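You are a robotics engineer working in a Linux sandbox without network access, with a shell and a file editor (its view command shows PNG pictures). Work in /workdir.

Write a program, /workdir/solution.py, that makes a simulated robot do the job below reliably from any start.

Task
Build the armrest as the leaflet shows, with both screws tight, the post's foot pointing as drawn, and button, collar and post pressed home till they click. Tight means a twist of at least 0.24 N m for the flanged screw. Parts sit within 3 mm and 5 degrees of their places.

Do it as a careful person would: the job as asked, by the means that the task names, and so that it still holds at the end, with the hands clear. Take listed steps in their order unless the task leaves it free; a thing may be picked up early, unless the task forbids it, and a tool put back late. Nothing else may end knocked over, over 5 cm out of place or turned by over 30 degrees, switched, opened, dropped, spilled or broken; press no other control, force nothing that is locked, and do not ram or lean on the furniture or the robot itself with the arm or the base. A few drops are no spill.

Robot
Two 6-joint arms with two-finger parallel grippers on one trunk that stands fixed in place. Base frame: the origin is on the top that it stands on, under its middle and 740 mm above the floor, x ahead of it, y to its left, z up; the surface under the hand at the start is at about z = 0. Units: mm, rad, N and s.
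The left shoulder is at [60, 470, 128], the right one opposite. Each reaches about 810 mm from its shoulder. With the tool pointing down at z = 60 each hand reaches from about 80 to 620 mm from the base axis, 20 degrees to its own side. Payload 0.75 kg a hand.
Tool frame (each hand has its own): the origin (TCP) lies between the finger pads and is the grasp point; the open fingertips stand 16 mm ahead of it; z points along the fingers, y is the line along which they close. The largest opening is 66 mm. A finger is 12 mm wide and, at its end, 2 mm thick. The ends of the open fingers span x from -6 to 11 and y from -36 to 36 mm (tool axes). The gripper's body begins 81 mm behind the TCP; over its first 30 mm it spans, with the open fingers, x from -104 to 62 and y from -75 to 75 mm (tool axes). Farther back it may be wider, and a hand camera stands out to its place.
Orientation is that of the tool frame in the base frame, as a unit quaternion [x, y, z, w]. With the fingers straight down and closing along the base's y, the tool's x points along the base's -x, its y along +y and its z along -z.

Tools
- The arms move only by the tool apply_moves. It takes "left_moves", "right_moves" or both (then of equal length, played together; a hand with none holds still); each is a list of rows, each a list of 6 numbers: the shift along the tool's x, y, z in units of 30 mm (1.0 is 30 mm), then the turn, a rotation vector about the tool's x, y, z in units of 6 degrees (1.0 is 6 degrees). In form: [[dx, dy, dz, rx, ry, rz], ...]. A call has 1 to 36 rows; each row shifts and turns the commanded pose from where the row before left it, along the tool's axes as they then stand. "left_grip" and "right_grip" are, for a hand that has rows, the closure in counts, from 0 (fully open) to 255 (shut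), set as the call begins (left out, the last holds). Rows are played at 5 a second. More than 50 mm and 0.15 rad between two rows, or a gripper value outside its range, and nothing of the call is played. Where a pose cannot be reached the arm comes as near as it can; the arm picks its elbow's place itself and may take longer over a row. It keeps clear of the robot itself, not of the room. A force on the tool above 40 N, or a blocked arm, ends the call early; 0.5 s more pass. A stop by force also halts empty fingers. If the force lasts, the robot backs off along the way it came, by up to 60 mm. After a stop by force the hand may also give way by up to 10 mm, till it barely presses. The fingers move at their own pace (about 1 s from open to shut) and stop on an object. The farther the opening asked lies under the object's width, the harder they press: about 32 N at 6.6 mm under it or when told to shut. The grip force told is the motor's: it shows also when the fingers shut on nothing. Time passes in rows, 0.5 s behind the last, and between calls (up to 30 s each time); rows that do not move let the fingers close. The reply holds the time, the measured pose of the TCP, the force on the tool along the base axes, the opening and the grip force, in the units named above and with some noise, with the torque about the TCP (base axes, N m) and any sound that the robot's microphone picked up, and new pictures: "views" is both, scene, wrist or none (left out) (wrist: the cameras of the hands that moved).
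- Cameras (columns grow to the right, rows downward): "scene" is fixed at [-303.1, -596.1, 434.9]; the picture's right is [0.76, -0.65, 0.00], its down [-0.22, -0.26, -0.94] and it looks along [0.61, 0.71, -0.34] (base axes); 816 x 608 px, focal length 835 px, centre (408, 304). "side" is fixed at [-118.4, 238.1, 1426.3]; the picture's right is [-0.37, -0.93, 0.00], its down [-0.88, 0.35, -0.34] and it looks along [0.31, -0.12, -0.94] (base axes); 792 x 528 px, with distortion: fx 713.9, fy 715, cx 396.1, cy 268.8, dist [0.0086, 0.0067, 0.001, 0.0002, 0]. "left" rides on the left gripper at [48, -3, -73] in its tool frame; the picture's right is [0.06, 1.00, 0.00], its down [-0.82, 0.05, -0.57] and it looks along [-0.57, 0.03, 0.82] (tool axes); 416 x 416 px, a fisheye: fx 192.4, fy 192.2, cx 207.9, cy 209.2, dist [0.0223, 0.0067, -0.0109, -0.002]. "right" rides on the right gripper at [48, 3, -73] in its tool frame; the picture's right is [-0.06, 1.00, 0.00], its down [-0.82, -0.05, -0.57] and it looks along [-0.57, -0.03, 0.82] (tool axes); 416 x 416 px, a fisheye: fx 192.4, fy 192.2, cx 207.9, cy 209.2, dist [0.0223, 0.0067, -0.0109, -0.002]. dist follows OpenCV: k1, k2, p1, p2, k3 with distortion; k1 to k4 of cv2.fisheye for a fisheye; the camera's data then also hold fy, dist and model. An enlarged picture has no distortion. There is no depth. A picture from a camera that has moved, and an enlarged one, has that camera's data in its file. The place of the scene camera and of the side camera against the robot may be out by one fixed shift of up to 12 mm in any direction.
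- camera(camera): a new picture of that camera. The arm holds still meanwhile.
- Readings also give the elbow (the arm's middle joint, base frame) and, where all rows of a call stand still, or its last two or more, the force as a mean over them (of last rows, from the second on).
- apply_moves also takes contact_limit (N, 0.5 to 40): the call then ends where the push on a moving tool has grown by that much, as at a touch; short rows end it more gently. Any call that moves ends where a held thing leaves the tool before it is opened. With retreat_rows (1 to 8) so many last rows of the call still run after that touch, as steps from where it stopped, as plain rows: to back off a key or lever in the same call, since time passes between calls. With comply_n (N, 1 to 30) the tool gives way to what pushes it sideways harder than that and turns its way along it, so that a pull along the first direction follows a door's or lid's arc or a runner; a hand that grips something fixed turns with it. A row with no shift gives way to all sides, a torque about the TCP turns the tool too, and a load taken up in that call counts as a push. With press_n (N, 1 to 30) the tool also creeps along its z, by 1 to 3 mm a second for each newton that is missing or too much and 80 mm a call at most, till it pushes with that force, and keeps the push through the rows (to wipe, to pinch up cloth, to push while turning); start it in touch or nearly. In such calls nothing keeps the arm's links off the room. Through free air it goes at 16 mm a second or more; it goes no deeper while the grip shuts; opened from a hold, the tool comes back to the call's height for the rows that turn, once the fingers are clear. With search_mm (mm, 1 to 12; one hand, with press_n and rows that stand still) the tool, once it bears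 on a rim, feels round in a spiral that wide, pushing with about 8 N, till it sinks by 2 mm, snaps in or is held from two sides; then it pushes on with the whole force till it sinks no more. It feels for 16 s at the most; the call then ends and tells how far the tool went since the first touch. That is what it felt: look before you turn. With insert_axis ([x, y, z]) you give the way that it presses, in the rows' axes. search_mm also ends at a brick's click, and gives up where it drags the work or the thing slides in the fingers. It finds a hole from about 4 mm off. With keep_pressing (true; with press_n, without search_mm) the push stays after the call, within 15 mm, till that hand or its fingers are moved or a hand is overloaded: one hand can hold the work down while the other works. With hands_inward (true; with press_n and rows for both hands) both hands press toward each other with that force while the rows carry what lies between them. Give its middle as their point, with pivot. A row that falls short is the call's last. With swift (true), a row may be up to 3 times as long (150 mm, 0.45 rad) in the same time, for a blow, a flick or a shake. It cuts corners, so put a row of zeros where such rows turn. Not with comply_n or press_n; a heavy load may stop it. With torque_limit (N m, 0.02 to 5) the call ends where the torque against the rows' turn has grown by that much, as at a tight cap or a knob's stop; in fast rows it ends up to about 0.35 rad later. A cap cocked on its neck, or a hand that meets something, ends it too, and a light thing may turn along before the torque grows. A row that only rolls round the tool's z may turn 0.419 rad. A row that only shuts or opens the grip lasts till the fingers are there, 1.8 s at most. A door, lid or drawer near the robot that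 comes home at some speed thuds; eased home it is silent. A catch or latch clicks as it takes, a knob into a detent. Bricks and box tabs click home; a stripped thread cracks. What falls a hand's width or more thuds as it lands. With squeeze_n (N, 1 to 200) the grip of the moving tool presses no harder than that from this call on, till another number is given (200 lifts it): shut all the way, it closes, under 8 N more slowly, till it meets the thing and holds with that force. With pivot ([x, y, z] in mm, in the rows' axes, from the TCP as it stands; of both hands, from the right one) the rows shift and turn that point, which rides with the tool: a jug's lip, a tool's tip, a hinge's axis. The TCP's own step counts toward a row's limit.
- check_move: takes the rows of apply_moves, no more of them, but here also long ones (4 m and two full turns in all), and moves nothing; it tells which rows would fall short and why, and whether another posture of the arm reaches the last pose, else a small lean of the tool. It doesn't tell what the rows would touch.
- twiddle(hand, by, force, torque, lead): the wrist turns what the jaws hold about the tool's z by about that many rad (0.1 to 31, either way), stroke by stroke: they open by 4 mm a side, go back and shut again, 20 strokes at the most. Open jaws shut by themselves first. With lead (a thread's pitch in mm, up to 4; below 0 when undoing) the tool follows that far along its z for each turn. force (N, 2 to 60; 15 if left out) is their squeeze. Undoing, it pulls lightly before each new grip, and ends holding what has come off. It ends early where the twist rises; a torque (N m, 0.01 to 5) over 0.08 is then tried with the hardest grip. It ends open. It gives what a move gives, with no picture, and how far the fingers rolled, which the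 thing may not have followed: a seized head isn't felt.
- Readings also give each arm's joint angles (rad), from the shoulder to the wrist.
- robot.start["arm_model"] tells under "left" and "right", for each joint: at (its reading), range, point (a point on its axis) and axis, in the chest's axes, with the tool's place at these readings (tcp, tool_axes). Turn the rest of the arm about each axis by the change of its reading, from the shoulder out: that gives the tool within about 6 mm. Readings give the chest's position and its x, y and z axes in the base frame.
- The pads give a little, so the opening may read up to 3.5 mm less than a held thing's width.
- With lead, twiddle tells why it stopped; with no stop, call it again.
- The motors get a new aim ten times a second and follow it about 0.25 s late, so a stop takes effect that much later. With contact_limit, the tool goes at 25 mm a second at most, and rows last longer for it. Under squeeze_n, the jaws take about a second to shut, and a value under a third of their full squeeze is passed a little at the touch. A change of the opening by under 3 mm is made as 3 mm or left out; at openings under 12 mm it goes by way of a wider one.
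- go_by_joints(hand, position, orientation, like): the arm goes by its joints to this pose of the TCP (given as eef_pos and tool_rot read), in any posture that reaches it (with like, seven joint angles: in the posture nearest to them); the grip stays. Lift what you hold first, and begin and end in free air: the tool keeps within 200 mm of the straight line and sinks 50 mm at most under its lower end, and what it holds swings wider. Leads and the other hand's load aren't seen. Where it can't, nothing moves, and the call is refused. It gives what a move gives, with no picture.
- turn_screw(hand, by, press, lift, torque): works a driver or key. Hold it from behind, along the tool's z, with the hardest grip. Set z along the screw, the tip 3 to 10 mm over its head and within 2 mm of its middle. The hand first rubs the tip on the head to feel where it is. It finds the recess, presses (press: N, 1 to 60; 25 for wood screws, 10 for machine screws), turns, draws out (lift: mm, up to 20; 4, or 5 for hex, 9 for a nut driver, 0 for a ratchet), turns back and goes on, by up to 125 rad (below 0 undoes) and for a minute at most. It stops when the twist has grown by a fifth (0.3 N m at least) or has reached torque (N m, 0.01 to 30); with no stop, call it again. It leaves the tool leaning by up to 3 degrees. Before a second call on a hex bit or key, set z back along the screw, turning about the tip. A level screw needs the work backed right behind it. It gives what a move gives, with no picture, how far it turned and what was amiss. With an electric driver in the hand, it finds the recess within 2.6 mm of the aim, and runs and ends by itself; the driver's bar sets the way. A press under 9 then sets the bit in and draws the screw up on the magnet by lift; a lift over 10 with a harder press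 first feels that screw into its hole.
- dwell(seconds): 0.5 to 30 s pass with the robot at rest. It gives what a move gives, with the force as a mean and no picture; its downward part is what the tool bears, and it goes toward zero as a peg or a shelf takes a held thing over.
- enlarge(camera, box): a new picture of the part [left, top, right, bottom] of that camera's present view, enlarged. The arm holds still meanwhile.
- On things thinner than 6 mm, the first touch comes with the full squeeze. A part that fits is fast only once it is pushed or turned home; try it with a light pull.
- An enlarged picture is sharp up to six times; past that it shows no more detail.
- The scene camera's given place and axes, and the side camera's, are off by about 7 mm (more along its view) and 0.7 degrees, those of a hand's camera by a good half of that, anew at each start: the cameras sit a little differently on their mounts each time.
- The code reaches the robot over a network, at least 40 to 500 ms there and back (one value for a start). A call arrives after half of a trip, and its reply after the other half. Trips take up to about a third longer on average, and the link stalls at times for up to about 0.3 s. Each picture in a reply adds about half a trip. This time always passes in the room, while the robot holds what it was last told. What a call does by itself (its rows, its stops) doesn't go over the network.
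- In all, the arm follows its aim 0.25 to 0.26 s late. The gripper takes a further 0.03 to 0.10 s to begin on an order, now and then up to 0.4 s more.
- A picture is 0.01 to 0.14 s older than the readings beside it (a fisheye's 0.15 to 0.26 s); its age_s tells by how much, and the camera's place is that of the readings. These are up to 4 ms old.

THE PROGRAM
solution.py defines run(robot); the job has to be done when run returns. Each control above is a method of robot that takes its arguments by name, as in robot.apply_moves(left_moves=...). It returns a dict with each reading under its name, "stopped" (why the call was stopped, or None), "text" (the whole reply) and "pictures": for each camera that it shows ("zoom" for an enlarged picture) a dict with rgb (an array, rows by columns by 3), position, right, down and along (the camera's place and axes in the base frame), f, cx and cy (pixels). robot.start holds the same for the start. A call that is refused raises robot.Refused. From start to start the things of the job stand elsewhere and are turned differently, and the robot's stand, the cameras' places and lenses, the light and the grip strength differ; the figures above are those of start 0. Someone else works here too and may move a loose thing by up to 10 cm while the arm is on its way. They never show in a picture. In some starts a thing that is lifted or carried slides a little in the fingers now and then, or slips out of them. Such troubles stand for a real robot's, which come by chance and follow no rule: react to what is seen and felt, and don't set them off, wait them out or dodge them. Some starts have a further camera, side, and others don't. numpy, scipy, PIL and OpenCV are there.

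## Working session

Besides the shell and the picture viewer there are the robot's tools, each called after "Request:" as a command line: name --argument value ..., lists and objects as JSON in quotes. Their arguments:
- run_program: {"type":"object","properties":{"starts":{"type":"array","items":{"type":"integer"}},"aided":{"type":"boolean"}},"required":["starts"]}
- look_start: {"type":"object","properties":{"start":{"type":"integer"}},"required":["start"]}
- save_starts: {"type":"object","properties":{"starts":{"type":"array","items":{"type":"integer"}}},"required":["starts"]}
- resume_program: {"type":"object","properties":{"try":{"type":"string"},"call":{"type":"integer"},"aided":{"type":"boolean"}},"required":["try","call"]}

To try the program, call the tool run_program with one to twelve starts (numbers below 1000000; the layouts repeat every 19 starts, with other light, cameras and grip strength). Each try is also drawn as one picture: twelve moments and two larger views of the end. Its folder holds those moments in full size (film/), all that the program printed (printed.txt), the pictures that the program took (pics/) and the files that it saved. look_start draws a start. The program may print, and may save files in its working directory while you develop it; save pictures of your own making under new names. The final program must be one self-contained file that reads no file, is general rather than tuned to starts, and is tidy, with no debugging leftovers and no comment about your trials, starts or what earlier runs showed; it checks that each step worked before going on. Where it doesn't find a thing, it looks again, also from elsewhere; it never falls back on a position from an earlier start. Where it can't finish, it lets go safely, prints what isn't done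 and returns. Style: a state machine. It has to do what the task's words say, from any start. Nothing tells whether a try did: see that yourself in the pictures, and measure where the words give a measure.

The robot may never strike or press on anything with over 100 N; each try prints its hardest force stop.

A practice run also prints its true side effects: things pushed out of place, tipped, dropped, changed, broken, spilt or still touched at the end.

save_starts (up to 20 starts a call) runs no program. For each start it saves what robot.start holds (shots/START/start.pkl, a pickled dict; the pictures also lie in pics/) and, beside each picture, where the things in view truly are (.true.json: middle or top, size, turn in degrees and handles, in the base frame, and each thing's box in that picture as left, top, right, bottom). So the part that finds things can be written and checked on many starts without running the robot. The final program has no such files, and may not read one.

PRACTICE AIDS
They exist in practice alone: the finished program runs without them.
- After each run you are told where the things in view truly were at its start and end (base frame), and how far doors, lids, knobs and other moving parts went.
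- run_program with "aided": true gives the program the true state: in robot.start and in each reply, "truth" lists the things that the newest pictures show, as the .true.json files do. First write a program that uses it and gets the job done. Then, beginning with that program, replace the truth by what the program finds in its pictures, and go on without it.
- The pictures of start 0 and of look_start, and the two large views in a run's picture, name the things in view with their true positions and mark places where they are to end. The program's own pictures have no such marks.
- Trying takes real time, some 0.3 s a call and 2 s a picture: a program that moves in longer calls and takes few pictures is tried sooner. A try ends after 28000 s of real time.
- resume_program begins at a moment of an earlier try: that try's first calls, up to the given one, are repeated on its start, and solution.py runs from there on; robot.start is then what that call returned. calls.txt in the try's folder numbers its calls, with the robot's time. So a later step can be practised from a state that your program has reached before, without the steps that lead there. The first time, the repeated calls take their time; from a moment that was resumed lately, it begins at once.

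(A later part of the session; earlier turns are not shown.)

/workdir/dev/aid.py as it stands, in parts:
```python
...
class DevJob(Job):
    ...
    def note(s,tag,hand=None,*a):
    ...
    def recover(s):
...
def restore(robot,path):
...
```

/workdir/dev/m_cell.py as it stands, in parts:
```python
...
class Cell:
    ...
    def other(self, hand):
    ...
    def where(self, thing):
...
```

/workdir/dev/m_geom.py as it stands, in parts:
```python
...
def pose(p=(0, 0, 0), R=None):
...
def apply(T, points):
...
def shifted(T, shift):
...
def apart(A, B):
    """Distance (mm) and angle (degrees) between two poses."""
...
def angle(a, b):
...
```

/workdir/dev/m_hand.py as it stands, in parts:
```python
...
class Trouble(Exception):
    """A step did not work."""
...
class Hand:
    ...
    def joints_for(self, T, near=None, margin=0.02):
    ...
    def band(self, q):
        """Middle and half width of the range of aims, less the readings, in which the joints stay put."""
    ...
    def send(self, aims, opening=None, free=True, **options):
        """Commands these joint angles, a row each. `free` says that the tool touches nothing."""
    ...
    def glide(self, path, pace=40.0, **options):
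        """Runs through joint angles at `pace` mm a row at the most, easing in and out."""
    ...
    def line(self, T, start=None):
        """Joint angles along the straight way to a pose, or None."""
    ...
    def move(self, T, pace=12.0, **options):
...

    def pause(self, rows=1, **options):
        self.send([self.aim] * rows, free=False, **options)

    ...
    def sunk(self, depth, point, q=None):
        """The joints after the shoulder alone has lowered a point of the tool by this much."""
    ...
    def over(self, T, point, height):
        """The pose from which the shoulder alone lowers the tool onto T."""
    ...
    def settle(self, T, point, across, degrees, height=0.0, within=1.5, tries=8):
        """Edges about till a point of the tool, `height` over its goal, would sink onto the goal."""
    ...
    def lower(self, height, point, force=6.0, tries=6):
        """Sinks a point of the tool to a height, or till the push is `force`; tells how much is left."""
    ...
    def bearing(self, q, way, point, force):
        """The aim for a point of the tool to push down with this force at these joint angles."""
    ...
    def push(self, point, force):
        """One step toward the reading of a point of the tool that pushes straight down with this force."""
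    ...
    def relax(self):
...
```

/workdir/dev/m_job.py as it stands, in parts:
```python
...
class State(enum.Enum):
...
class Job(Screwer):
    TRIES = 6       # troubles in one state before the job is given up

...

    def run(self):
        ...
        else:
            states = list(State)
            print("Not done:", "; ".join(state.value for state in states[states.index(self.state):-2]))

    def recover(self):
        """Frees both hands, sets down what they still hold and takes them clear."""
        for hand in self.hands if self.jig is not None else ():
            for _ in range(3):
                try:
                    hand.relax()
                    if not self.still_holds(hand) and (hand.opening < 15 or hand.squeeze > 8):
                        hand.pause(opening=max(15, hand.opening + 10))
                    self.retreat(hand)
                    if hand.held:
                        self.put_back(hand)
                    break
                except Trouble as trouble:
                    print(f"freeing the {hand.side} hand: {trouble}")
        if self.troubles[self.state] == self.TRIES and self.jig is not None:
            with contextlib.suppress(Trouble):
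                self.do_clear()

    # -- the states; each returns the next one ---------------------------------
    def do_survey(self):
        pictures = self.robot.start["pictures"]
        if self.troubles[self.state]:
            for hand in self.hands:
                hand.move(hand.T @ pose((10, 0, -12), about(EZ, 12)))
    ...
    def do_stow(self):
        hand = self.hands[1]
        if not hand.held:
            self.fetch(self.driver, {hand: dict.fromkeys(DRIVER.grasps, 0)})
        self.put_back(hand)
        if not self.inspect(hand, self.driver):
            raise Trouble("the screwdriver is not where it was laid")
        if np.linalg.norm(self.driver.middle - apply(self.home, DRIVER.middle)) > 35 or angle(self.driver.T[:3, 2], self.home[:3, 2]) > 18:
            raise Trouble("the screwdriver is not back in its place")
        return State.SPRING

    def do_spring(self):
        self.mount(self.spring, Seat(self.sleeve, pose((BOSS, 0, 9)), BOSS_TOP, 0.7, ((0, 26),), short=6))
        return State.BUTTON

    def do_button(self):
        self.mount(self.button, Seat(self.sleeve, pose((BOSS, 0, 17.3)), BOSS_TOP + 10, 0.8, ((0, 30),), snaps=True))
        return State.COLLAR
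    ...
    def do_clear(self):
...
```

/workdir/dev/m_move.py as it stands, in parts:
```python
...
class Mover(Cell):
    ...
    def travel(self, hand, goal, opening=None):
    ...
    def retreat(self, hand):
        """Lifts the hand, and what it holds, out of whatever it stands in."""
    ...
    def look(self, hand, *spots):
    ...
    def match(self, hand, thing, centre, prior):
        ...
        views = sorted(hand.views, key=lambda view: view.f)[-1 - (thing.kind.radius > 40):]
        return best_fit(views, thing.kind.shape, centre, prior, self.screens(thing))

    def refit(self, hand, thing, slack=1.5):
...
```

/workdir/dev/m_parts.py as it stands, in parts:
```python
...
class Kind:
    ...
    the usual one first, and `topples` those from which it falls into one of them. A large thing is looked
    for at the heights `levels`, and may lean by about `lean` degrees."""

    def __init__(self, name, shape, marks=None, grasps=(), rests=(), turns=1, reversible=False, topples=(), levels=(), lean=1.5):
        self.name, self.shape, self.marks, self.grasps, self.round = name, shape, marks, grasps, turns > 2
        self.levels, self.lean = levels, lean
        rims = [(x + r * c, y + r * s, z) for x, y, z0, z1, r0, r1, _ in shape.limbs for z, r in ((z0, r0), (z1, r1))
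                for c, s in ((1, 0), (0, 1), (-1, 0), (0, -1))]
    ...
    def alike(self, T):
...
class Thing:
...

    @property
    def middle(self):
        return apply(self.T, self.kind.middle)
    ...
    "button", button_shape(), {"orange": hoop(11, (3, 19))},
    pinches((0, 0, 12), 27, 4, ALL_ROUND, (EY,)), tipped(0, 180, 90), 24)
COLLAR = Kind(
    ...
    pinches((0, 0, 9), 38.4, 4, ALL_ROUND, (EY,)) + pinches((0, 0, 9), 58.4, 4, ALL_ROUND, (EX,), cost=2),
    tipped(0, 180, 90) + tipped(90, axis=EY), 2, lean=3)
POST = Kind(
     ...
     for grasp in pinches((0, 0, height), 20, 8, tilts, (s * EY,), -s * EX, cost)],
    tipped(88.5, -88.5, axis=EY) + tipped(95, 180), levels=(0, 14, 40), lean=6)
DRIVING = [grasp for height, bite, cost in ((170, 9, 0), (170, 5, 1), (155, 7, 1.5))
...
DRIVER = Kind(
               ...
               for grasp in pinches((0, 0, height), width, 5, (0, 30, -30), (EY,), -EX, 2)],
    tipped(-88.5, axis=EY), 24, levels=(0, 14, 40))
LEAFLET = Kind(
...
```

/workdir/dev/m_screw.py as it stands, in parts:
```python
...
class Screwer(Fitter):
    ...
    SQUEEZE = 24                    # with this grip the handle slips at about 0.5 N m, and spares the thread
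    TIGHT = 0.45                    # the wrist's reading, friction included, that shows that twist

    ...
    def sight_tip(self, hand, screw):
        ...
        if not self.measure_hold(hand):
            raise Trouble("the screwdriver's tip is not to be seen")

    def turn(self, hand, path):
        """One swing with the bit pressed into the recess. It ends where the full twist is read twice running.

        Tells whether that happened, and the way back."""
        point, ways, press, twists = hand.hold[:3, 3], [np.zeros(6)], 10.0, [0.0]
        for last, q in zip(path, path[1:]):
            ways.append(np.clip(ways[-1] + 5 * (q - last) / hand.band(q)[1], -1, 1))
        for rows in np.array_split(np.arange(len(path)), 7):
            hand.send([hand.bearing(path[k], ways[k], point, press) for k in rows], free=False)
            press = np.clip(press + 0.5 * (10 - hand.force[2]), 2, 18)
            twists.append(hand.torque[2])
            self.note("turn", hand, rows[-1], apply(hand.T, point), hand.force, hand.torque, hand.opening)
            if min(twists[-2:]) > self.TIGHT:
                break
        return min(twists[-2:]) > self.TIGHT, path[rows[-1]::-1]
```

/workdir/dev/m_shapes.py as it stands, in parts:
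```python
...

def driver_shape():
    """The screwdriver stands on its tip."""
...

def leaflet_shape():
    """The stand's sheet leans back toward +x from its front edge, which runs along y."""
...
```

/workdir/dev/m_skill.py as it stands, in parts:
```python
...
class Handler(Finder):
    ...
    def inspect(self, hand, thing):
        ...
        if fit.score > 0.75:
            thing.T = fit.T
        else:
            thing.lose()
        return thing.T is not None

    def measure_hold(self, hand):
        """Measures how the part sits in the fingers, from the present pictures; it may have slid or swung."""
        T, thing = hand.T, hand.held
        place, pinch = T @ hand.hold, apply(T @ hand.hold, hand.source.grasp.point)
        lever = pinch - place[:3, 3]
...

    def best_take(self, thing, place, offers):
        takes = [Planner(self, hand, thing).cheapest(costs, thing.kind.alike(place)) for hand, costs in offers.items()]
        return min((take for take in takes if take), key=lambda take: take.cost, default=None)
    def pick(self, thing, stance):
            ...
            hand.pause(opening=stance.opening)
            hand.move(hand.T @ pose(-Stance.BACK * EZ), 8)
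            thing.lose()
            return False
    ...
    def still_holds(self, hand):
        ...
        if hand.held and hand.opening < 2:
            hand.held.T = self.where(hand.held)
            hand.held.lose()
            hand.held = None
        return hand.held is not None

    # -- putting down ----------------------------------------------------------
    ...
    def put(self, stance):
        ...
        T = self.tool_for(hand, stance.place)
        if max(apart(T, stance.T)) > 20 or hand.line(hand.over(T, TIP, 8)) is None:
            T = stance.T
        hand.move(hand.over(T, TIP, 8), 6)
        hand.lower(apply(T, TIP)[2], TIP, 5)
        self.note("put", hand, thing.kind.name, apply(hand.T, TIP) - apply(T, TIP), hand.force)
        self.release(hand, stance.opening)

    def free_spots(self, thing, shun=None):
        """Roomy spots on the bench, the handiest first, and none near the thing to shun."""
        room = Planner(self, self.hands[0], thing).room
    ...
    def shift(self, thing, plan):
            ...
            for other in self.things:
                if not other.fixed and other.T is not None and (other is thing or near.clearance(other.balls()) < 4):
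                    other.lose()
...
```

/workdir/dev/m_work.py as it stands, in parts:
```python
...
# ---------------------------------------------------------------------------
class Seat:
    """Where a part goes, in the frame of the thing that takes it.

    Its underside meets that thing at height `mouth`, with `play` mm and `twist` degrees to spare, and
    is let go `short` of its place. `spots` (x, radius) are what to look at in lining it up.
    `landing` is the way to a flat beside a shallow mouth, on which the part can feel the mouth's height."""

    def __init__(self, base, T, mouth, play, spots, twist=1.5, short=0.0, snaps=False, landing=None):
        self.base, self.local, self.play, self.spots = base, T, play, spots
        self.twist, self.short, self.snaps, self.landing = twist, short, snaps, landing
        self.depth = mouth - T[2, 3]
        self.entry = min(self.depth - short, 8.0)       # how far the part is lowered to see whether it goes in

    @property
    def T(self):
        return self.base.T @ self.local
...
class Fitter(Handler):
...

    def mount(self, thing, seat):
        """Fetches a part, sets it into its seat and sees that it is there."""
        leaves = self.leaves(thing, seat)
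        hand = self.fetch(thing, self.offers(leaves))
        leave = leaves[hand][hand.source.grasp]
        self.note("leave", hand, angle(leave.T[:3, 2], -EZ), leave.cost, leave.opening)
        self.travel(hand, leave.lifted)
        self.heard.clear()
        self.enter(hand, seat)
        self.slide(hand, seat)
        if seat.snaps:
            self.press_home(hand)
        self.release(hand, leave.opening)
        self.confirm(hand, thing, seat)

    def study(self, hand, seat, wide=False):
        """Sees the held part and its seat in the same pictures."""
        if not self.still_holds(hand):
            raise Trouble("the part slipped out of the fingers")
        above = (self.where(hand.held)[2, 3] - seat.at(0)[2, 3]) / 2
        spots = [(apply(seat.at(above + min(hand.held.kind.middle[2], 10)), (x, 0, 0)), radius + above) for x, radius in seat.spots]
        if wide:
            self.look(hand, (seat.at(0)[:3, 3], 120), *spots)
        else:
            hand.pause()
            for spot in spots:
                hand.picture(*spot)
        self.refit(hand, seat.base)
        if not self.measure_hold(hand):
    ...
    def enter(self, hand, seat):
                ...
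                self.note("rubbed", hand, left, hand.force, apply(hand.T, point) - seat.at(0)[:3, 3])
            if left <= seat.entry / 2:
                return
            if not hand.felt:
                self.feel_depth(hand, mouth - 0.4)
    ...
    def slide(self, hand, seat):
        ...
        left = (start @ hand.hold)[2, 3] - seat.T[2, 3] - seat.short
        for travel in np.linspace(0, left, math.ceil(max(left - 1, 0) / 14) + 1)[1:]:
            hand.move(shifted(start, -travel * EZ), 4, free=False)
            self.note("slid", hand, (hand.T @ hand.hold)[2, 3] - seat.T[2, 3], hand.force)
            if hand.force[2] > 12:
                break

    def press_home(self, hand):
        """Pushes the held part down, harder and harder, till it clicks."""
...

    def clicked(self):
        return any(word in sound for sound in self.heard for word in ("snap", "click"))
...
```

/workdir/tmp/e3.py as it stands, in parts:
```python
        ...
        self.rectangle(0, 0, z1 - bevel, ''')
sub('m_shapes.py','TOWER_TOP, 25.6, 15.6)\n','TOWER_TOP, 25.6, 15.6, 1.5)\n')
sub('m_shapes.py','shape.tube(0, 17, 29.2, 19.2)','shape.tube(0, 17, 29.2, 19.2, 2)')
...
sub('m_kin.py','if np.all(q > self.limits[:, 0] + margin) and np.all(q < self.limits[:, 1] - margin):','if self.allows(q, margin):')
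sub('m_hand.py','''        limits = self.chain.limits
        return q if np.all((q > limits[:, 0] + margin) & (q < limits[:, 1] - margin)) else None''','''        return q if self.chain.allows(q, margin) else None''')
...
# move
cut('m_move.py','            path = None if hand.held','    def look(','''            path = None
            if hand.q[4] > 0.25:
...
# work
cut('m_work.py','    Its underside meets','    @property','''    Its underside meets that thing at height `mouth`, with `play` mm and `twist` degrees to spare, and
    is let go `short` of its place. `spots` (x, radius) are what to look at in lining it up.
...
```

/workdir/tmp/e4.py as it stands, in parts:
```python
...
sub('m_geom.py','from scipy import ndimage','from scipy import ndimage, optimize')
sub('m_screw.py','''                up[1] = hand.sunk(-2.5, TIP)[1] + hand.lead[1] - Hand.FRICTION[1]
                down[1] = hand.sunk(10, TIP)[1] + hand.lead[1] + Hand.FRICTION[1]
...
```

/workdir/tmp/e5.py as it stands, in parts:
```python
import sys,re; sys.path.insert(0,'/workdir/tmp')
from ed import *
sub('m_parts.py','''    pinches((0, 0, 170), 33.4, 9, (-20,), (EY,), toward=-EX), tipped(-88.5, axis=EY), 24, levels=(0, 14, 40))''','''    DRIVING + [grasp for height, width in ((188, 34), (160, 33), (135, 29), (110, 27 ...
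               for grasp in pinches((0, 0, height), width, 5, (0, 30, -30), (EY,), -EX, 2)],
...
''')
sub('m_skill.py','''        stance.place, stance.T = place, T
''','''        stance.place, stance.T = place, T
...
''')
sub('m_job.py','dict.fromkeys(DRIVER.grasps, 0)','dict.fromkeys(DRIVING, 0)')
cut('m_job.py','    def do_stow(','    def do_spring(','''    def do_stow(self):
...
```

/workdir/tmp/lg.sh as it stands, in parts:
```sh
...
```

```bash
cd /workdir
cat > tmp/e1.py <<'E'
import sys; sys.path.insert(0,'/workdir/tmp')
from ed import *
sub('m_hand.py','''    def pause(self, rows=1''','''    def back_off(self, distance):
        """Draws the tool back along its fingers, or lifts it where the arm cannot do that."""
        paths = (self.line(self.T @ pose(-share * distance * EZ)) for share in (1, 0.6))
        self.glide(next((path for path in paths if path), [self.sunk(-distance, TIP)]), 10)

    def pause(self, rows=1''')
cut('m_shapes.py','def driver_shape():','def leaflet_shape','''def driver_shape(handle=1.0, shaft=0.4, bit=2.0, shoulder=1.0):
    """The screwdriver stands on its tip. The arguments weigh the edges of its sections."""
    shape = Shape(1.2)
    shape.lathe([(0, 0.4), (3, 2.45), (14, 2.45)], weight=bit)
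    shape.ring(0, 0, 14, 2.45, up=0, weight=shoulder)
    shape.lathe([(14, 2.45), (40, 2.45)], weight=shaft)
    shape.lathe([(40, 2.45), (99, 2.45)], weight=0.4 * handle)
    shape.lathe([(99, 5), (102, 11.1), (105, 12.9), (109, 13.5), (118, 12.3), (124, 12.6), (139, 15.3), (149, 16.2),
                 (169, 16.7), (191, 17), (196, 16.2), (200, 11.8), (203, 4)], weight=handle)
    for z, radius in ((109, 13.4), (123.6, 12.6), (184.2, 16.9)):
        shape.ring(0, 0, z, radius, up=0, weight=handle)
    return shape


''')
sub('m_parts.py','''    for at the heights `levels`, and may lean by about `lean` degrees."""

    def __init__(self, name, shape, marks=None, grasps=(), rests=(), turns=1, reversible=False, topples=(), levels=(), lean=1.5):
        self.name, self.shape, self.marks, self.grasps, self.round = name, shape, marks, grasps, turns > 2
        self.levels, self.lean = levels, lean
''','''    for at the heights `levels`, and may lean by about `lean` degrees. `pushes` hold the fingertips just over
    its top, and `in_hand` is its shape with the edges stressed that matter while it is held."""

    def __init__(self, name, shape, marks=None, grasps=(), rests=(), turns=1, reversible=False, topples=(), levels=(),
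                 lean=1.5, pushes=(), in_hand=None):
        self.name, self.shape, self.marks, self.grasps, self.round = name, shape, marks, grasps, turns > 2
        self.levels, self.lean, self.pushes, self.in_hand = levels, lean, pushes, in_hand or shape
''')
sub('m_parts.py','''ALL_ROUND, (EY,)), tipped(0, 180, 90), 24)''','''ALL_ROUND, (EY,)), tipped(0, 180, 90), 24, pushes=pinches((0, 0, 26), 6, 0, STEEP[:7], (EY,)))''')
sub('m_parts.py','''axis=EY), 2, lean=3)''','''axis=EY), 2, lean=3, pushes=pinches((0, 0, 21), 30, 0, STEEP[:7], (EY,)))''')
sub('m_parts.py','''levels=(0, 14, 40), lean=6)''','''levels=(0, 14, 40), lean=6, pushes=pinches((0, 0, 159), 24, 0, STEEP[:9], (EX, -EX)))''')
sub('m_parts.py','''    tipped(-88.5, axis=EY), 24, levels=(0, 14, 40))''','''    tipped(-88.5, axis=EY), 24, levels=(0, 14, 40), in_hand=driver_shape(0.3, 0.6, 1, 4))''')
sub('m_move.py','''best_fit(views, thing.kind.shape, centre''','''best_fit(views, thing.kind.in_hand if thing is hand.held else thing.kind.shape, centre''')
sub('m_skill.py','''    def best_take(self, thing, place, offers):
        takes = [Planner(self, hand, thing).cheapest(costs, thing.kind.alike(place)) for''','''    def best_take(self, thing, place, offers, **options):
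        takes = [Planner(self, hand, thing).cheapest(costs, thing.kind.alike(place), **options) for''')
sub('m_skill.py','''            hand.move(hand.T @ pose(-Stance.BACK * EZ), 8)
''','''            hand.back_off(Stance.BACK)
''')
sub('m_skill.py','''        hand.held.T = self.where(hand.held)
        hand.pause(opening=opening)
        hand.held = None
        hand.move(hand.T @ pose(-Stance.BACK * EZ), 10)
''','''        hand.held.T, hand.held = self.where(hand.held), None
        hand.pause(opening=opening)
        hand.back_off(Stance.BACK)
''')
sub('m_skill.py','''        if max(apart(T, stance.T)) > 20 or hand.line(hand.over(T, TIP, 8)) is None:
            T = stance.T
        hand.move(hand.over(T, TIP, 8), 6)
        hand.lower(apply(T, TIP)[2], TIP, 5)
''','''        fingers = placed_balls(T, hand_balls(stance.opening))
        T = shifted(T, max(0, 1 - (fingers[:, 2] - fingers[:, 3]).min()) * EZ)
        if max(apart(T, stance.T)) > 30 or hand.line(shifted(T, 8 * EZ)) is None or hand.joints_for(T) is None:
            T = stance.T
        hand.move(hand.over(T, TIP, 9), 6)
        hand.lower(apply(T, TIP)[2], TIP, 5)
''')
sub('m_skill.py','''        self.release(hand, stance.opening)

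    def free_spots''','''        self.release(hand, stance.opening)
        thing.lose()

    def free_spots''')
sub('m_skill.py','''other.T is not None and (other is thing or near.clearance(other.balls()) < 4):''','''other.T is not None and near.clearance(other.balls()) < 4:''')
# fitting
cut('m_work.py','class Seat:','    @property\n    def T','''class Seat:
    """Where a part goes, in the frame of the thing that takes it.

    Its underside meets that thing at height `mouth`, with `play` mm and `twist` degrees to spare, and
    is let go `short` of its place. `spots` (x, radius) are what to look at in lining it up.
    `landing` is the way to a flat beside a shallow mouth, on which the part can feel the mouth's height.
    A part that `snaps` in has its catch at the bottom of the seat, or as a `lip` at the mouth."""

    def __init__(self, base, T, mouth, play, spots, twist=1.5, short=0.0, landing=None, snaps=False, lip=False):
        self.base, self.local, self.play, self.spots = base, T, play, spots
        self.twist, self.short, self.landing, self.snaps, self.lip = twist, short, landing, snaps, lip
        self.depth = mouth - T[2, 3]
        self.entry = min(self.depth - short, 8.0)       # how far the part is lowered to see whether it goes in

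''')
cut('m_work.py','    def mount(self','    def study','''    def mount(self, thing, seat):
        """Brings a part into its seat. One that is down but has not clicked is pressed on from above."""
        if not thing.fixed:
            self.set_in(thing, seat)
        if seat.snaps and not self.clicked():
            self.press_down(thing)
        if seat.snaps and not self.clicked():
            raise Trouble(f"the {thing.kind.name} did not click home")

    def set_in(self, thing, seat):
        """Fetches a part, sets it into its seat and sees that it is there."""
        leaves = self.leaves(thing, seat)
        hand = self.fetch(thing, self.offers(leaves))
        leave = leaves[hand][hand.source.grasp]
        self.note("leave", hand, angle(leave.T[:3, 2], -EZ), leave.cost, leave.opening)
        self.travel(hand, leave.lifted)
        self.heard.clear()
        try:
            self.enter(hand, seat)
            self.slide(hand, seat)
            if seat.snaps:
                self.press(hand, hand.hold[:3, 3], 34, seat.T[2, 3] - 5)
        finally:
            thing.fixed = seat.snaps and self.clicked()
        self.release(hand, leave.opening)
        self.confirm(hand, thing, seat)

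''')
sub('m_work.py','''            if left <= seat.entry / 2:
                return
            if not hand.felt:''','''            if left <= seat.entry / 2 or (seat.lip and self.press(hand, point, 22 + attempt, mouth - 4)):
                return
            if not hand.felt and not seat.lip:''')
cut('m_work.py','    def press_home','    def clicked','''    def press(self, hand, point, most, floor):
        """Pushes a point of the tool down, harder and harder, till it clicks or passes the floor; tells which."""
        for force in np.minimum(np.arange(10, most + 20, 4), most):
            if not self.clicked() and apply(hand.T, point)[2] > floor:
                hand.push(point, force)
                self.note("pushed", hand, force, apply(hand.T, point), hand.force, hand.opening)
        hand.relax()
        return self.clicked()

    def press_down(self, thing):
        """Presses on a part with both fingertips."""
        stance = self.best_take(thing, thing.T, {hand: dict.fromkeys(thing.kind.pushes, 0) for hand in self.hands}, plays=(0,))
        if stance is None:
            raise Trouble(f"no hand can press on the {thing.kind.name}")
        hand, top = stance.hand, apply(stance.T, TIP)
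        self.travel(hand, stance.backed, stance.opening)
        self.look(hand, (top, 45))
        self.refit(hand, thing)
        T = thing.kind.nearest(thing.T, stance.place) @ stance.grasp.tool
        hand.move(hand.over(T, TIP, 8), 6)
        hand.settle(T, TIP, 1, 2, height=6, within=3)
        hand.lower(top[2] - 9, TIP)
        self.press(hand, TIP, 36, top[2] - 10)
        hand.back_off(Stance.BACK)

''')
cut('m_work.py','        thing.T = fit.T\n        if fit.share < 0.4',None,'''        thing.T = fit.T
        if fit.share < 0.4 and not thing.fixed:
            thing.lose()
            raise Trouble(f"the {kind.name} is not in its place")
        if (fit.p[2] - goal[2, 3] > (8 if seat.snaps else 3) or angle(fit.T[:3, 2], goal[:3, 2]) > 8) and not thing.fixed:
            raise Trouble(f"the {kind.name} is not down in its place")
        thing.T, thing.fixed = goal, True
        self.refit(hand, thing)
''')
sub('m_work.py','''        for travel in np.linspace(0, left, math.ceil(max(left - 1, 0) / 14) + 1)[1:]:
            hand.move(shifted(start, -travel * EZ), 4, free=False)
            self.note("slid", hand, (hand.T @ hand.hold)[2, 3] - seat.T[2, 3], hand.force)
            if hand.force[2] > 12:
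                break
''','''        for travel in np.linspace(0, left, math.ceil(max(left - 1, 0) / 14) + 1)[1:]:
            if hand.force[2] < 12 and not (seat.snaps and self.clicked()):
                hand.move(shifted(start, -travel * EZ), 4, free=False)
                self.note("slid", hand, (hand.T @ hand.hold)[2, 3] - seat.T[2, 3], hand.force)
''')
# job
sub('m_job.py','BOSS_TOP + 10, 0.8, ((0, 30),), snaps=True)','BOSS_TOP, 0.6, ((0, 30),), snaps=True, lip=True)')
sub('m_job.py','TRIES = 6 ','TRIES = 8 ')
cut('m_job.py','    def recover(self)','    # -- the states','''    def recover(self):
        """Frees both hands and sets down what they still hold."""
        for hand in self.hands if self.jig is not None else ():
            for attempt in range(4):
                try:
                    self.free(hand, anywhere=attempt == 3)
                    break
                except Trouble as trouble:
                    print(f"freeing the {hand.side} hand: {trouble}")

    def free(self, hand, anywhere):
        hand.relax()
        if self.still_holds(hand) and hand.held.fixed:
            self.release(hand, hand.opening + 9)
        elif not hand.held and (hand.opening < 15 or hand.squeeze > 8):
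            hand.pause(opening=max(15, hand.opening + 10))
        self.retreat(hand)
        if hand.held and anywhere:
            self.let_go(hand)
        elif hand.held:
            self.put_back(hand)

''')
sub('m_job.py','''            states = list(State)
''','''            states = list(State)
            if self.jig is not None:
                with contextlib.suppress(Trouble):
                    self.do_clear()
''')
sub('m_job.py','''        hand = self.hands[1]
        if not hand.held:
            self.fetch(self.driver, {hand: dict.fromkeys(DRIVER.grasps, 0)})
        self.put_back(hand)
        if not self.inspect(hand, self.driver):
            raise Trouble("the screwdriver is not where it was laid")
        if np.linalg.norm(self.driver.middle - apply(self.home, DRIVER.middle)) > 35 or angle(self.driver.T[:3, 2], self.home[:3, 2]) > 18:
            raise Trouble("the screwdriver is not back in its place")
        return State.SPRING
''','''        hand = self.hands[1]
        if hand.held:
            self.put_back(hand)
        self.search()
        if self.driver.T is not None and self.stowed():
            return State.SPRING
        self.troubles[State.STOW] += 1
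        self.fetch(self.driver, {hand: dict.fromkeys(DRIVER.grasps, 0)})
        return State.STOW

    def stowed(self):
        return np.linalg.norm(self.driver.middle - apply(self.home, DRIVER.middle)) < 35 and angle(self.driver.T[:3, 2], self.home[:3, 2]) < 18
''')
sub('m_skill.py','''    def free_spots(self''','''    def let_go(self, hand):
        """The last resort: lowers the held thing where the hand is till it touches, and opens."""
        thing = hand.held
        for _ in range(30):
            if not hand.touching and apply(self.where(thing), thing.kind.points)[:, 2].min() > 1:
                hand.glide([hand.sunk(8, TIP)], 4, free=False)
        self.release(hand, hand.opening + 9)
        thing.lose()

    def free_spots(self''')
# screws
sub('m_screw.py','''            raise Trouble("the screwdriver's tip is not to be seen")
''','''            raise Trouble("the screwdriver's tip is not to be seen")
        if angle(hand.hold[:3, 2], hand.source.grasp.tool[2, :3]) > 9:
            raise Trouble("the screwdriver has swung in the fingers")
''')
cut('m_screw.py','    def turn(self',None,'''    def turn(self, hand, path):
        """One swing with the bit pressed into the recess, or as much of it as it takes to meet the full twist.

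        Tells whether that happened, and the way back."""
        point, ways, press, last = hand.hold[:3, 3], [np.zeros(6)], 10.0, 0.0
        for a, b in zip(path, path[1:]):
            ways.append(np.clip(ways[-1] + 5 * (b - a) / hand.band(b)[1], -1, 1))
        for rows in np.array_split(np.arange(len(path)), 7):
            hand.send([hand.bearing(path[k], ways[k], point, press) for k in rows], free=False)
            self.note("turn", hand, rows[-1], apply(hand.T, point), hand.force, hand.torque, hand.opening)
            if hand.torque[2] > self.TIGHT + 0.2 * (last < self.TIGHT):
                return True, path[rows[-1]::-1]
            press, last = np.clip(press + 0.5 * (10 - hand.force[2]), 2, 18), hand.torque[2]
        return False, path[::-1]
''')
sub('m_screw.py','''TIGHT = 0.45                    # the wrist's reading, friction included, that shows that twist''','''TIGHT = 0.45                    # read twice running, or well passed once, this shows that twist despite friction''')
E
python tmp/e1.py; cd dev; python -c "import aid"; cd ..
cat > solution.py <<'E'
import sys; sys.path.insert(0,'/workdir/dev')
from aid import *
def run(robot):
    job=restore(robot,'/workdir/runs/047_start0/ck_563.pkl'); job.TRIES=3; job.run()
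E
grep -n "56[0-9] " runs/047_start0/calls.txt | head -8
```

```text
560:560 898.0 s apply_moves
561:561 898.8 s apply_moves
562:562 899.0 s camera
563:563 899.3 s enlarge
564:564 907.8 s apply_moves
565:565 908.7 s apply_moves
566:566 908.9 s camera
567:567 909.2 s enlarge
```

Request:
resume_program --try "047_start0" --call 563 --aided true

```text
start 0: the program ran to its end; ended at 1036 s after 103 calls; force stops 1, the hardest at 56 N; side effects: none; picture: runs/048_start0/film.png
truly, at the start (base frame, mm): backing plate middle [335.0, 240.0, 24.0], turned 0.0 degrees; arm sleeve middle [313.0, 434.0, 50.0], turned 164.0 degrees; button spring middle [269.0, 114.0, 13.0], turned -168.0 degrees; flanged screw middle [470.0, 62.0, 9.0], turned 33.0 degrees; flanged screw middle [369.0, -191.0, 9.0], turned -156.0 degrees; height button middle [323.0, -183.0, 11.0], turned -7.0 degrees; guide collar middle [120.0, -142.0, 9.0], turned 159.0 degrees; arm post middle [483.0, -111.0, 24.0], turned 1.0 degrees; arm pad middle [345.0, 35.0, 31.0], turned -90.0 degrees; cross screwdriver middle [435.0, -284.0, 15.0], turned -24.0 degrees; leaflet middle [629.0, 75.0, 133.0], turned -90.0 degrees
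truly, at the end (base frame, mm): backing plate middle [346.0, 35.0, 40.0], turned -90.0 degrees; arm sleeve middle [345.0, 34.0, 92.0], turned -90.0 degrees; button spring middle [269.0, 114.0, 13.0], turned -168.0 degrees; flanged screw middle [346.0, 120.0, 47.0], turned 27.0 degrees; flanged screw middle [346.0, -50.0, 47.0], turned -155.0 degrees; height button middle [345.0, -19.0, 70.0], turned -37.0 degrees; guide collar middle [345.0, 34.0, 139.0], turned 90.0 degrees; arm post middle [382.0, 34.0, 129.0], turned -90.0 degrees; cross screwdriver middle [438.0, -279.0, 15.0], turned -32.0 degrees; insulating tape middle [635.0, 515.0, 10.0], turned -90.0 degrees; marker pen middle [655.0, -405.0, 9.0], turned -105.0 degrees; arm pad middle [346.0, 35.0, 31.0], turned -90.0 degrees
pressing the button home: the right hand was stopped: out of reach
The armrest is built.
```

```bash
cd /workdir; tmp/lg.sh 048 1 175
```

```text
563 894s pick r button 27 9.99 0.56 41
565 TROUBLE BUTTON m_hand.Stopped: the right hand was stopped: out of reach ['run', 'do_button', 'mount', 'set_in', 'fetch', 'pick', 'travel', 'drive', 'glide', 'traced', 'sen
567 900s pick r button 27 9.99 0.56 41
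571 907s inspect r button sh 0.94 n 210 sc 1.92 moved [0.20 -0.34 0.03 0.07 -0.02 -0.70] p [311.8 -192.8 10.5] tilt 0 ERR [-0.35 0.29 -0.49] yaw -7 tilt 0 z 0.0 #75
574 912s at grasp r [-0.92 -0.86 -0.86] [-0.4 -0.7 2.8]
576 914s closed r 25.50 32.10 27
577 916s leave r 10.08 0.27 35
582 920s refit r sleeve sh 0.82 n 525 sc 0.00 moved [0.87 -0.56 -0.00 -0.03 -0.03 0.32] p [334.8 23.6 91.8] tilt 0 ERR [-0.42 0.65 -0.23] yaw -90 tilt 0 z 42.0 #76
582 920s hold r button sh 0.95 n 111 sc 0.00 moved [-0.0 -0.5 2.1 -0.2 -0.0 0.0] p [331.3 -30.1 107.3] tilt 0 ERR [0.13 0.00 0.29] yaw -37 tilt 0 z 96.0 #77
586 925s refit r sleeve sh 0.93 n 85 sc 0.00 moved [-0.23 -0.06 -0.01 -0.01 -0.11 0.05] p [334.5 23.5 91.8] tilt 0 ERR [-0.65 0.58 -0.24] yaw -90 tilt 0 z 42.0 #78
586 925s hold r button sh 0.95 n 111 sc 0.00 moved [-0.03 -0.18 0.22 0.18 -0.01 -0.01] p [334.6 -29.3 83.6] tilt 1 ERR [0.38 -0.22 0.62] yaw -37 tilt 1 z 72.0 #79
587 927s lowered r 7.46 [-3.1 -5.9 6.2] [-0.93 -0.51 0.76]
588 930s rubbed r 1.48 [3.8 3.0 6.9] [-0.4 -1.0 -5.2]
589 931s slid r 1.48 [-3.5 -4.8 4.0]
  [590 apply_moves] None snap
590 932s pushed r 10 [334.3 -30.1 59.5] [3.0 3.3 11.9] 25.50
596 937s confirm r button sh 0.91 n 208 sc 0.00 moved [-0.18 -0.21 -0.27 -0.37 0.19 0.00] p [334.4 -29.7 69.8] tilt 0 ERR [0.20 0.39 -0.24] yaw -37 tilt 0 z 59.0 #80
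596 937s refit r button sh 0.89 n 204 sc 0.00 moved [-0.19 -0.36 0.04 -0.06 0.03 -0.01] p [334.4 -29.9 70.1] tilt 0 ERR [0.20 0.23 0.08] yaw -37 tilt 0 z 59.0 #81
596 937s state  COLLAR
checkpoint 596 COLLAR real 151 cpu 7
596 937s pick r collar 38.40 20.11 2.98 52
600 943s inspect r collar sh 0.97 n 396 sc 1.71 moved [0.06 0.05 0.65 -0.07 -0.20 0.03] p [109.3 -152.1 8.1] tilt 0 ERR [0.16 -0.00 -0.91] yaw 159 tilt 0 z 0.0 #82
602 947s at grasp r [0.05 0.49 0.33] [0.4 0.2 3.3]
604 950s closed r 37.20 31.30 38.40
605 951s leave r 20.03 1.56 46
610 957s refit r sleeve sh 0.91 n 515 sc 0.00 moved [0.28 -0.16 -0.04 0.01 0.03 -0.05] p [334.8 23.3 91.7] tilt 0 ERR [0.63 0.42 -0.27] yaw -90 tilt 0 z 42.0 #83
610 957s hold r collar sh 0.88 n 311 sc 0.00 moved [0.00 -0.47 0.70 -0.30 0.10 -0.28] p [335.2 21.5 177.5] tilt 0 ERR [-0.02 0.57 -0.51] yaw 90 tilt 0 z 169.0 #84
613 961s refit r sleeve sh 0.76 n 133 sc 0.00 moved [-0.30 -0.41 0.00 -0.01 0.02 -0.01] p [334.5 22.9 91.7] tilt 0 ERR [0.32 0.01 -0.27] yaw -90 tilt 0 z 42.0 #85
613 961s hold r collar sh 0.91 n 330 sc 0.00 moved [0.04 0.18 -0.16 0.06 0.05 0.06] p [334.4 23.9 157.9] tilt 1 ERR [0.24 0.02 -0.09] yaw 90 tilt 1 z 149.0 #86
615 964s lowered r 7.03 [0.7 0.2 12.1] [-0.19 1.06 -0.97]
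616 967s rubbed r -3.18 [-0.2 -1.1 6.0] [0.4 0.8 -11.2]
617 968s pushed r 10 [334.9 23.8 130.3] [2.2 4.1 9.9] 37.20
618 968s pushed r 14 [334.8 23.9 130.5] [-7.3 -7.9 1.9] 37.20
619 969s pushed r 18 [334.4 22.9 129.8] [4.8 7.6 15.3] 37.20
620 970s pushed r 22 [334.4 23.1 129.7] [-0.5 -1.5 13.7] 37.20
  [621 apply_moves] None snap
621 971s pushed r 26 [334.4 23.3 129.1] [5.5 7.1 19.8] 37.20
627 976s confirm r collar sh 0.94 n 390 sc 0.00 moved [0.26 0.84 -0.68 -0.23 0.21 0.03] p [334.7 23.7 138.0] tilt 0 ERR [0.52 0.82 -0.95] yaw 90 tilt 0 z 130.0 #87
627 976s refit r collar sh 0.91 n 376 sc 0.00 moved [0.28 0.58 -0.26 -0.06 0.01 0.02] p [334.7 23.5 138.5] tilt 0 ERR [0.54 0.55 -0.53] yaw 90 tilt 0 z 130.0 #88
627 976s state  POST
checkpoint 627 POST real 188 cpu 10
627 976s pick r post 20 10.86 19.03 34
631 984s inspect r post sh 0.97 n 676 sc 1.52 moved [-0.44 -0.13 -0.12 -0.06 -0.06 -0.01] p [471.3 -119.9 22.6] tilt 83 ERR [-0.91 1.21 -1.36] yaw 1 tilt 83 z -19.0 #89
634 990s at grasp r [-0.45 0.55 0.46] [3.2 2.9 -0.7]
636 992s closed r 19.80 32.20 20
637 994s leave r 81.98 10.96 28
642 1000s refit r collar sh 0.99 n 228 sc 0.00 moved [-0.00 0.00 -0.03 -0.01 -0.00 0.13] p [334.7 23.5 138.4] tilt 0 ERR [0.53 0.56 -0.56] yaw 90 tilt 0 z 130.0 #90
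642 1000s hold r post sh 0.98 n 236 sc 0.00 moved [0.15 0.36 0.16 0.18 -0.17 0.16] p [369.9 24.6 249.0] tilt 1 ERR [0.70 0.71 1.01] yaw -89 tilt 1 z 170.0 #91
645 1004s refit r collar sh 0.98 n 211 sc 0.00 moved [-0.25 0.02 -0.05 -0.02 -0.00 -0.02] p [334.5 23.5 138.4] tilt 0 ERR [0.28 0.58 -0.61] yaw 90 tilt 0 z 130.0 #92
645 1004s hold r post sh 0.91 n 107 sc 0.00 moved [-0.07 0.13 0.31 -0.07 0.02 0.11] p [370.8 23.1 230.9] tilt 0 ERR [0.58 0.18 0.93] yaw -90 tilt 1 z 152.0 #93
647 1007s lowered r -0.70 [0.30 0.50 -1.10] [0.5 0.2 -8.7]
648 1009s slid r 76.74 [0.10 -1.10 0.20]
649 1011s slid r 63.62 [0.00 0.00 -1.40]
650 1012s slid r 50.31 [0.90 0.20 -0.60]
651 1014s slid r 39.29 [-1.10 -1.40 0.20]
652 1016s slid r 27.13 [-0.50 -0.90 -0.70]
653 1018s slid r 17.40 [-1.0 -2.1 1.8]
654 1020s slid r 5.74 [-0.7 -1.3 2.2]
655 1021s pushed r 10 [335.1 24.8 52.4] [-4.1 -3.8 4.6] 19.80
656 1022s pushed r 14 [335.1 24.5 51.8] [0.3 -1.7 7.8] 19.80
657 1023s pushed r 18 [334.9 24.3 51.2] [1.9 1.9 12.3] 19.80
658 1024s pushed r 22 [335.0 24.3 50.9] [1.9 3.0 16.3] 19.80
  [659 apply_moves] None snap
659 1025s pushed r 26 [335.0 23.7 51.0] [-1.0 -1.9 21.0] 19.80
665 1030s confirm r post sh 0.96 n 477 sc 0.00 moved [0.83 0.60 0.62 0.25 0.07 -0.22] p [371.8 24.1 129.1] tilt 0 ERR [0.62 0.20 0.06] yaw -90 tilt 0 z 51.0 #94
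665 1030s refit r post sh 0.96 n 475 sc 0.00 moved [1.00 0.81 0.39 0.07 -0.05 -0.47] p [372.0 24.3 128.8] tilt 0 ERR [0.80 0.41 -0.18] yaw -90 tilt 0 z 51.0 #95
665 1030s state  CLEAR
checkpoint 665 CLEAR real 241 cpu 13
666 1036s state  DONE
checkpoint 666 DONE real 245 cpu 13
```

View /workdir/runs/048_start0/film.png

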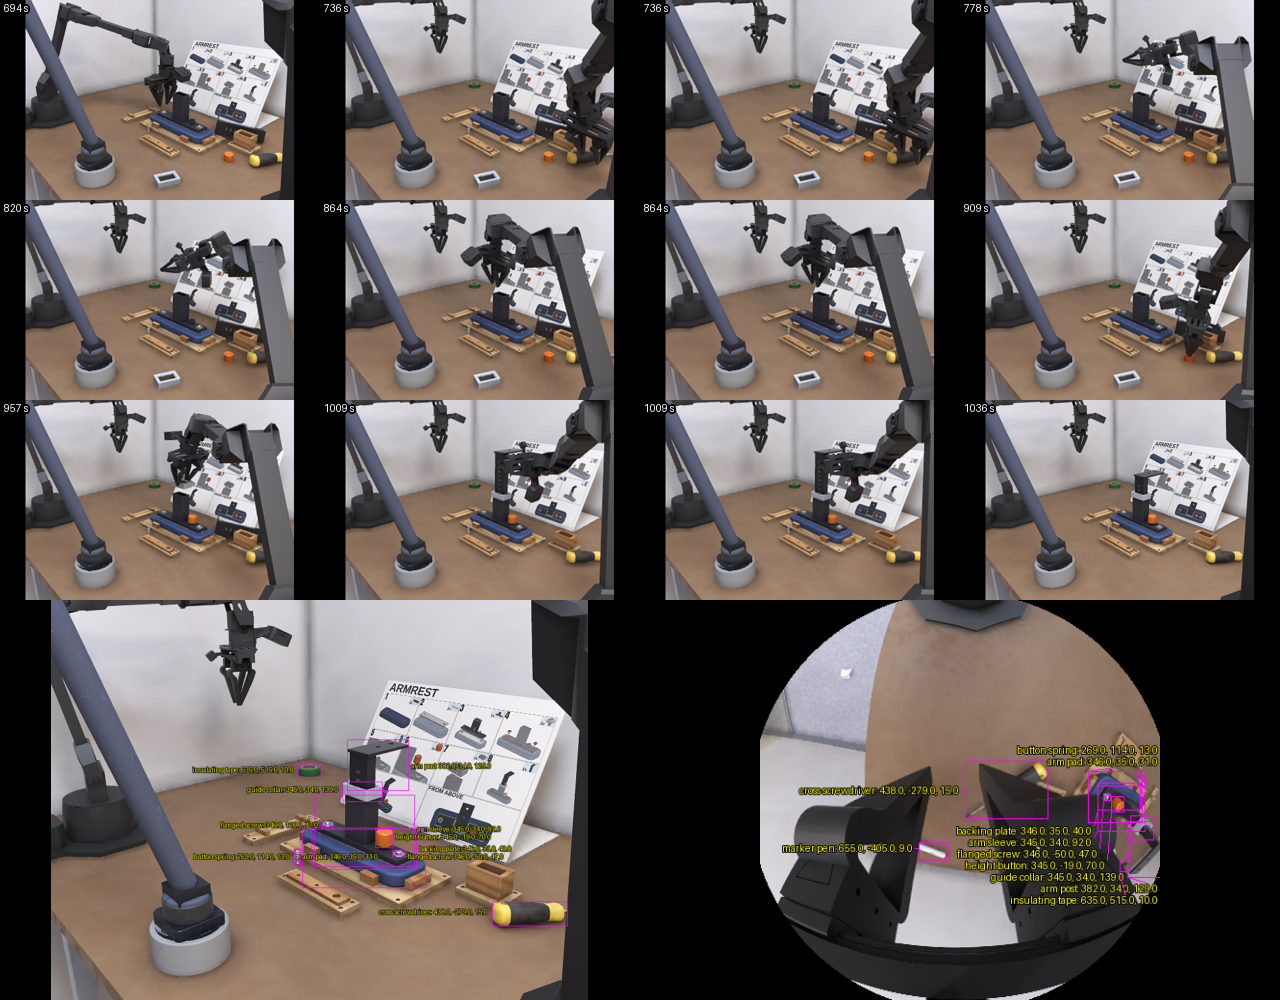

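```bash
cd /workdir; grep -v "apply_moves$\|camera$\|enlarge$" runs/048_start0/calls.txt | head -20 | cut -c1-200; head -5 runs/048_start0/trace.txt | cut -c1-220; awk '$1>=558 && $1<=565' runs/047_start0/trace.txt | cut -c1-220;  awk '$1>=586 && $1<=592' runs/048_start0/trace.txt | cut -c1-220
```

```text
11 8.2 s go_by_joints
13 11.4 s go_by_joints
431 721.5 s go_by_joints
565 898.8 s go_by_joints
565 r 26 drive      da  323  158 -775 -423  309 -4481 |dq  320  114 -768 -423  307 -4482 |a-q   -0   -8  -12    0    2    1 |ld   -1  -31    1    2   -5   -2 | [295.5 39.8 273.8] [-0.20 1.20 1.40] -0.03 41.0
566 l  1 free       da    0   -6   -0    2    1    0 |dq   -0   -0    0   -0    0   -0 |a-q    4  -13  -12    0    4    3 |ld    4  -13  -12    0    4    3 | [332.1 383.1 235.8] [1.10 -0.40 0.80] 0.01 31.5
567 r  1 free       da   -1  -24   15    2   -7   -3 |dq   -0    1   36    0  -17   -0 |a-q   -0  -32  -36    2   13   -2 |ld   -1  -31    1    2   -5   -2 | [296.5 41.6 262.1] [3.0 6.9 1.2] 0.00 41.0
568 r 16 drive      da -448 -524 1604  299 -741 1148 |dq -444 -520 1567  295 -724 1139 |a-q   -3  -36    1    6   -4    7 |ld   -1  -22   -3    3   -1    2 | [314.6 -198.7 48.2] [5.0 4.8 -2.5] 0.09 41.0
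569 r  1 look       da    0    0    0    0    0    0 |dq   -1   -1    2    1   -0    1 |a-q   -3  -35   -1    5   -4    6 |ld   -1  -22   -3    3   -1    2 | [314.3 -199.0 48.3] [5.3 4.6 -0.9] 0.06 41.0
558 r  1 move       da   -0   -1    9    0  -11   -5 |dq   -0    3   -0   -0   -2   -1 |a-q   -3  -10    9    4  -11   -3 |ld   -1  -29    1    1   -5    0 | [333.7 -28.7 56.5] [-0.40 -0.90 2.00] 0.04 9.5
559 r  1 release    da    0    0    0    0    0    0 |dq   -0    0    7    1   -7   -3 |a-q   -2  -10    2    4   -3    0 |ld   -1  -29    1    1   -5    0 | [333.7 -28.7 54.5] [1.12 0.81 1.99] 0.07 19.5
560 r  7 move       da  -26  -67  -91  -12  117   16 |dq  -26  -26  -84   -8  114   16 |a-q   -3  -52   -5   -0   -0    0 |ld   -1  -31    0    2   -5   -2 | [343.5 -39.0 109.7] [0.7 0.3 -3.9] -0.08 19.5
561 r  1 look       da    0    0    0    0    0    0 |dq   -0   -1   -0    0    0    0 |a-q   -3  -51   -5   -0   -1    0 |ld   -1  -31    0    2   -5   -2 | [343.5 -39.0 110.1] [0.3 0.9 -3.1] -0.05 19.5
564 r 26 drive      da -125 -390  843 -128 -438 -3342 |dq -124 -406  838 -129 -435 -3336 |a-q   -4  -35    1    0   -3   -6 |ld   -1  -21   -2    3   -1   -3 | [314.5 -198.4 48.7] [5.1 3.7 -0.7] 0.03 40.5
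565 r  1 look       da    0    0    0    0    0    0 |dq   -0   -0    1    0   -2   -0 |a-q   -4  -35   -0    0   -1   -6 |ld   -1  -21   -2    3   -1   -3 | [314.6 -198.4 48.6] [4.8 3.8 -0.7] 0.03 40.5
587 r  4 lower      da    0   65    0    0    0    0 |dq    2   11    0   -3    2    2 |a-q    2    9   -7    5    4   -0 |ld    2  -27  -11   -1    1    4 | [333.6 -30.0 66.5] [-3.1 -5.9 6.2] -0.05 25.5
588 r 11 enter      da    0    0    0    0    0    0 |dq   -2   13   -2    3   -0   -4 |a-q    4   -4   -5    2    4    4 |ld    2  -27  -11   -1    1    4 | [334.2 -30.5 60.5] [3.8 3.0 6.9] 0.04 25.5
589 r  1 move       da    0   -0    2   -0  -11   -3 |dq    0    0   -0    0   -0    1 |a-q    4   -4   -2    1   -7    1 |ld    2  -27  -11   -1    1    4 | [334.2 -30.3 60.5] [-3.5 -4.8 4.0] -0.01 25.5
590 r  1 press      da    1    6    5   -1    8    0 |dq    0   -0    4   -0   -7   -0 |a-q    4    2   -2    0    8    1 |ld    2  -27  -11   -1    1    4 | [334.3 -30.1 59.5] [3.0 3.3 11.9] 0.02 25.5
591 r  1 press      da   -2  -29   -9   -2   -7    3 |dq    0    0   -1   -1   -0   -0 |a-q    2  -27  -10   -0    1    4 |ld    2  -27  -11   -1    1    4 | [334.4 -29.9 59.6] [1.5 2.1 -1.2] -0.04 25.5
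592 r  1 release    da    0    0    0    0    0    0 |dq    0   -0   -0   -2    0    0 |a-q    1  -27  -10    1    1    4 |ld    2  -27  -11   -1    1    4 | [334.7 -29.0 64.6] [1.25 1.90 -0.71] -0.01 34.5
```

```bash
cd /workdir; grep -v "^   truth\|refit\|hold\|settle" runs/030_start0/printed.txt | tail -32 | cut -c1-170; grep "truth" runs/030_start0/printed.txt | tail -11 | cut -c1-140
```

```text
plan right 20 1.8018967061306643 1.3692912580637286 25 19
  [100 go_by_joints] None 
  [102 go_by_joints] None 
106 130s inspect r spring share 0.98 n 41 rms 0.41 moved [-0.22  0.03 -1.15  0.46  0.61  0.03] p [268.78 114.03  -1.15] #9
113 139s at grasp r [ 0.22 -0.54 -0.49  0.01 -0.    0.  ]
115 141s closed r 9.5 31.5 11
checkpoint 118 lifted
130 166s lowered r 0.0 [-2.  -2.9  2.5] [-1.46 -1.64 -6.   -0.7   0.35  0.  ]
checkpoint 130 entered
135 170s check r spring share 0.95 n 40 rms 0.37 moved [ 0.63  0.75 -8.66  0.13  1.62 -0.  ] p [344.   -19.01  51.63] #14
checkpoint 135 spring
plan right -10 0.16000000002047574 0.15710242099096164 41 35
139 177s inspect r button share 0.92 n 202 rms 0.22 moved [-0.22  0.18  0.06 -0.07  0.17  0.03] p [ 322.78 -182.82    0.06] #15
142 182s at grasp r [ 0.43  0.34  0.3   0.01 -0.    0.  ]
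144 184s closed r 25.8 31.7 27
checkpoint 146 lifted
163 206s lowered r 0.17 [-3.  -4.5  0.3] [ 0.04  0.72 -5.83  0.12  0.18 -0.  ]
checkpoint 163 entered
164 2 [344.37 -16.99  70.1 ] [-1.5 -1.5  0.4] 25.5
165 4 [343.54 -18.05  68.15] [2.8 2.3 2.3] 25.5
166 7 [343.63 -18.88  66.45] [4.1 4.6 4.7] 25.5
167 10 [342.94 -19.76  64.57] [2.9 4.7 3.7] 25.5
168 14 [342.85 -20.29  62.41] [3.6 7.3 4.4] 25.5
169 18 [342.98 -20.34  59.98] [ 7.1  9.6 11.1] 25.5
  [170 apply_moves] None heard: snap
170 22 [343.12 -19.88  59.35] [ 7.2 11.6 13.4] 25.5
171 26 [343.14 -19.97  59.4 ] [ 3.5  7.2 13.6] 25.5
179 221s check r button share 0.89 n 204 rms 0.30 moved [ 0.16 -0.43 -0.17 -0.53  0.22 -0.  ] p [343.25 -20.    59.3 ] #22
checkpoint 179 button
   truth [('button spring', [345.0, -19.0, 64.0], -91.0, 0, [51.0, 77.0]), ('height button', [323.0, -183.0, 11.0], -7.0, 0, [0.0, 22.0])]
   truth [('button spring', [345.0, -19.0, 64.0], -91.0, 0, [51.0, 77.0]), ('height button', [345.0, -17.0, 81.0], 112.0, 0, [70.0, 92.0])]
   truth [('height button', [345.0, -17.0, 81.0], 112.0, 0, [70.0, 92.0])]
   truth [('height button', [344.0, -18.0, 79.0], 112.0, 0, [68.0, 90.0])]
   truth [('height button', [344.0, -19.0, 77.0], 112.0, 0, [66.0, 88.0])]
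   truth [('height button', [343.0, -20.0, 75.0], 111.0, 1, [64.0, 86.0])]
   truth [('height button', [343.0, -20.0, 73.0], 111.0, 0, [62.0, 84.0])]
   truth [('height button', [343.0, -20.0, 71.0], 111.0, 0, [59.0, 82.0])]
   truth [('height button', [343.0, -20.0, 70.0], 111.0, 0, [59.0, 81.0])]
   truth [('height button', [343.0, -20.0, 70.0], 111.0, 0, [59.0, 81.0])]
   truth [('button spring', [343.0, -20.0, 64.0], -91.0, 0, [51.0, 77.0]), ('height button', [343.0, -20.0, 70.0], 111.0, 0, [59.0, 81.0])]
```

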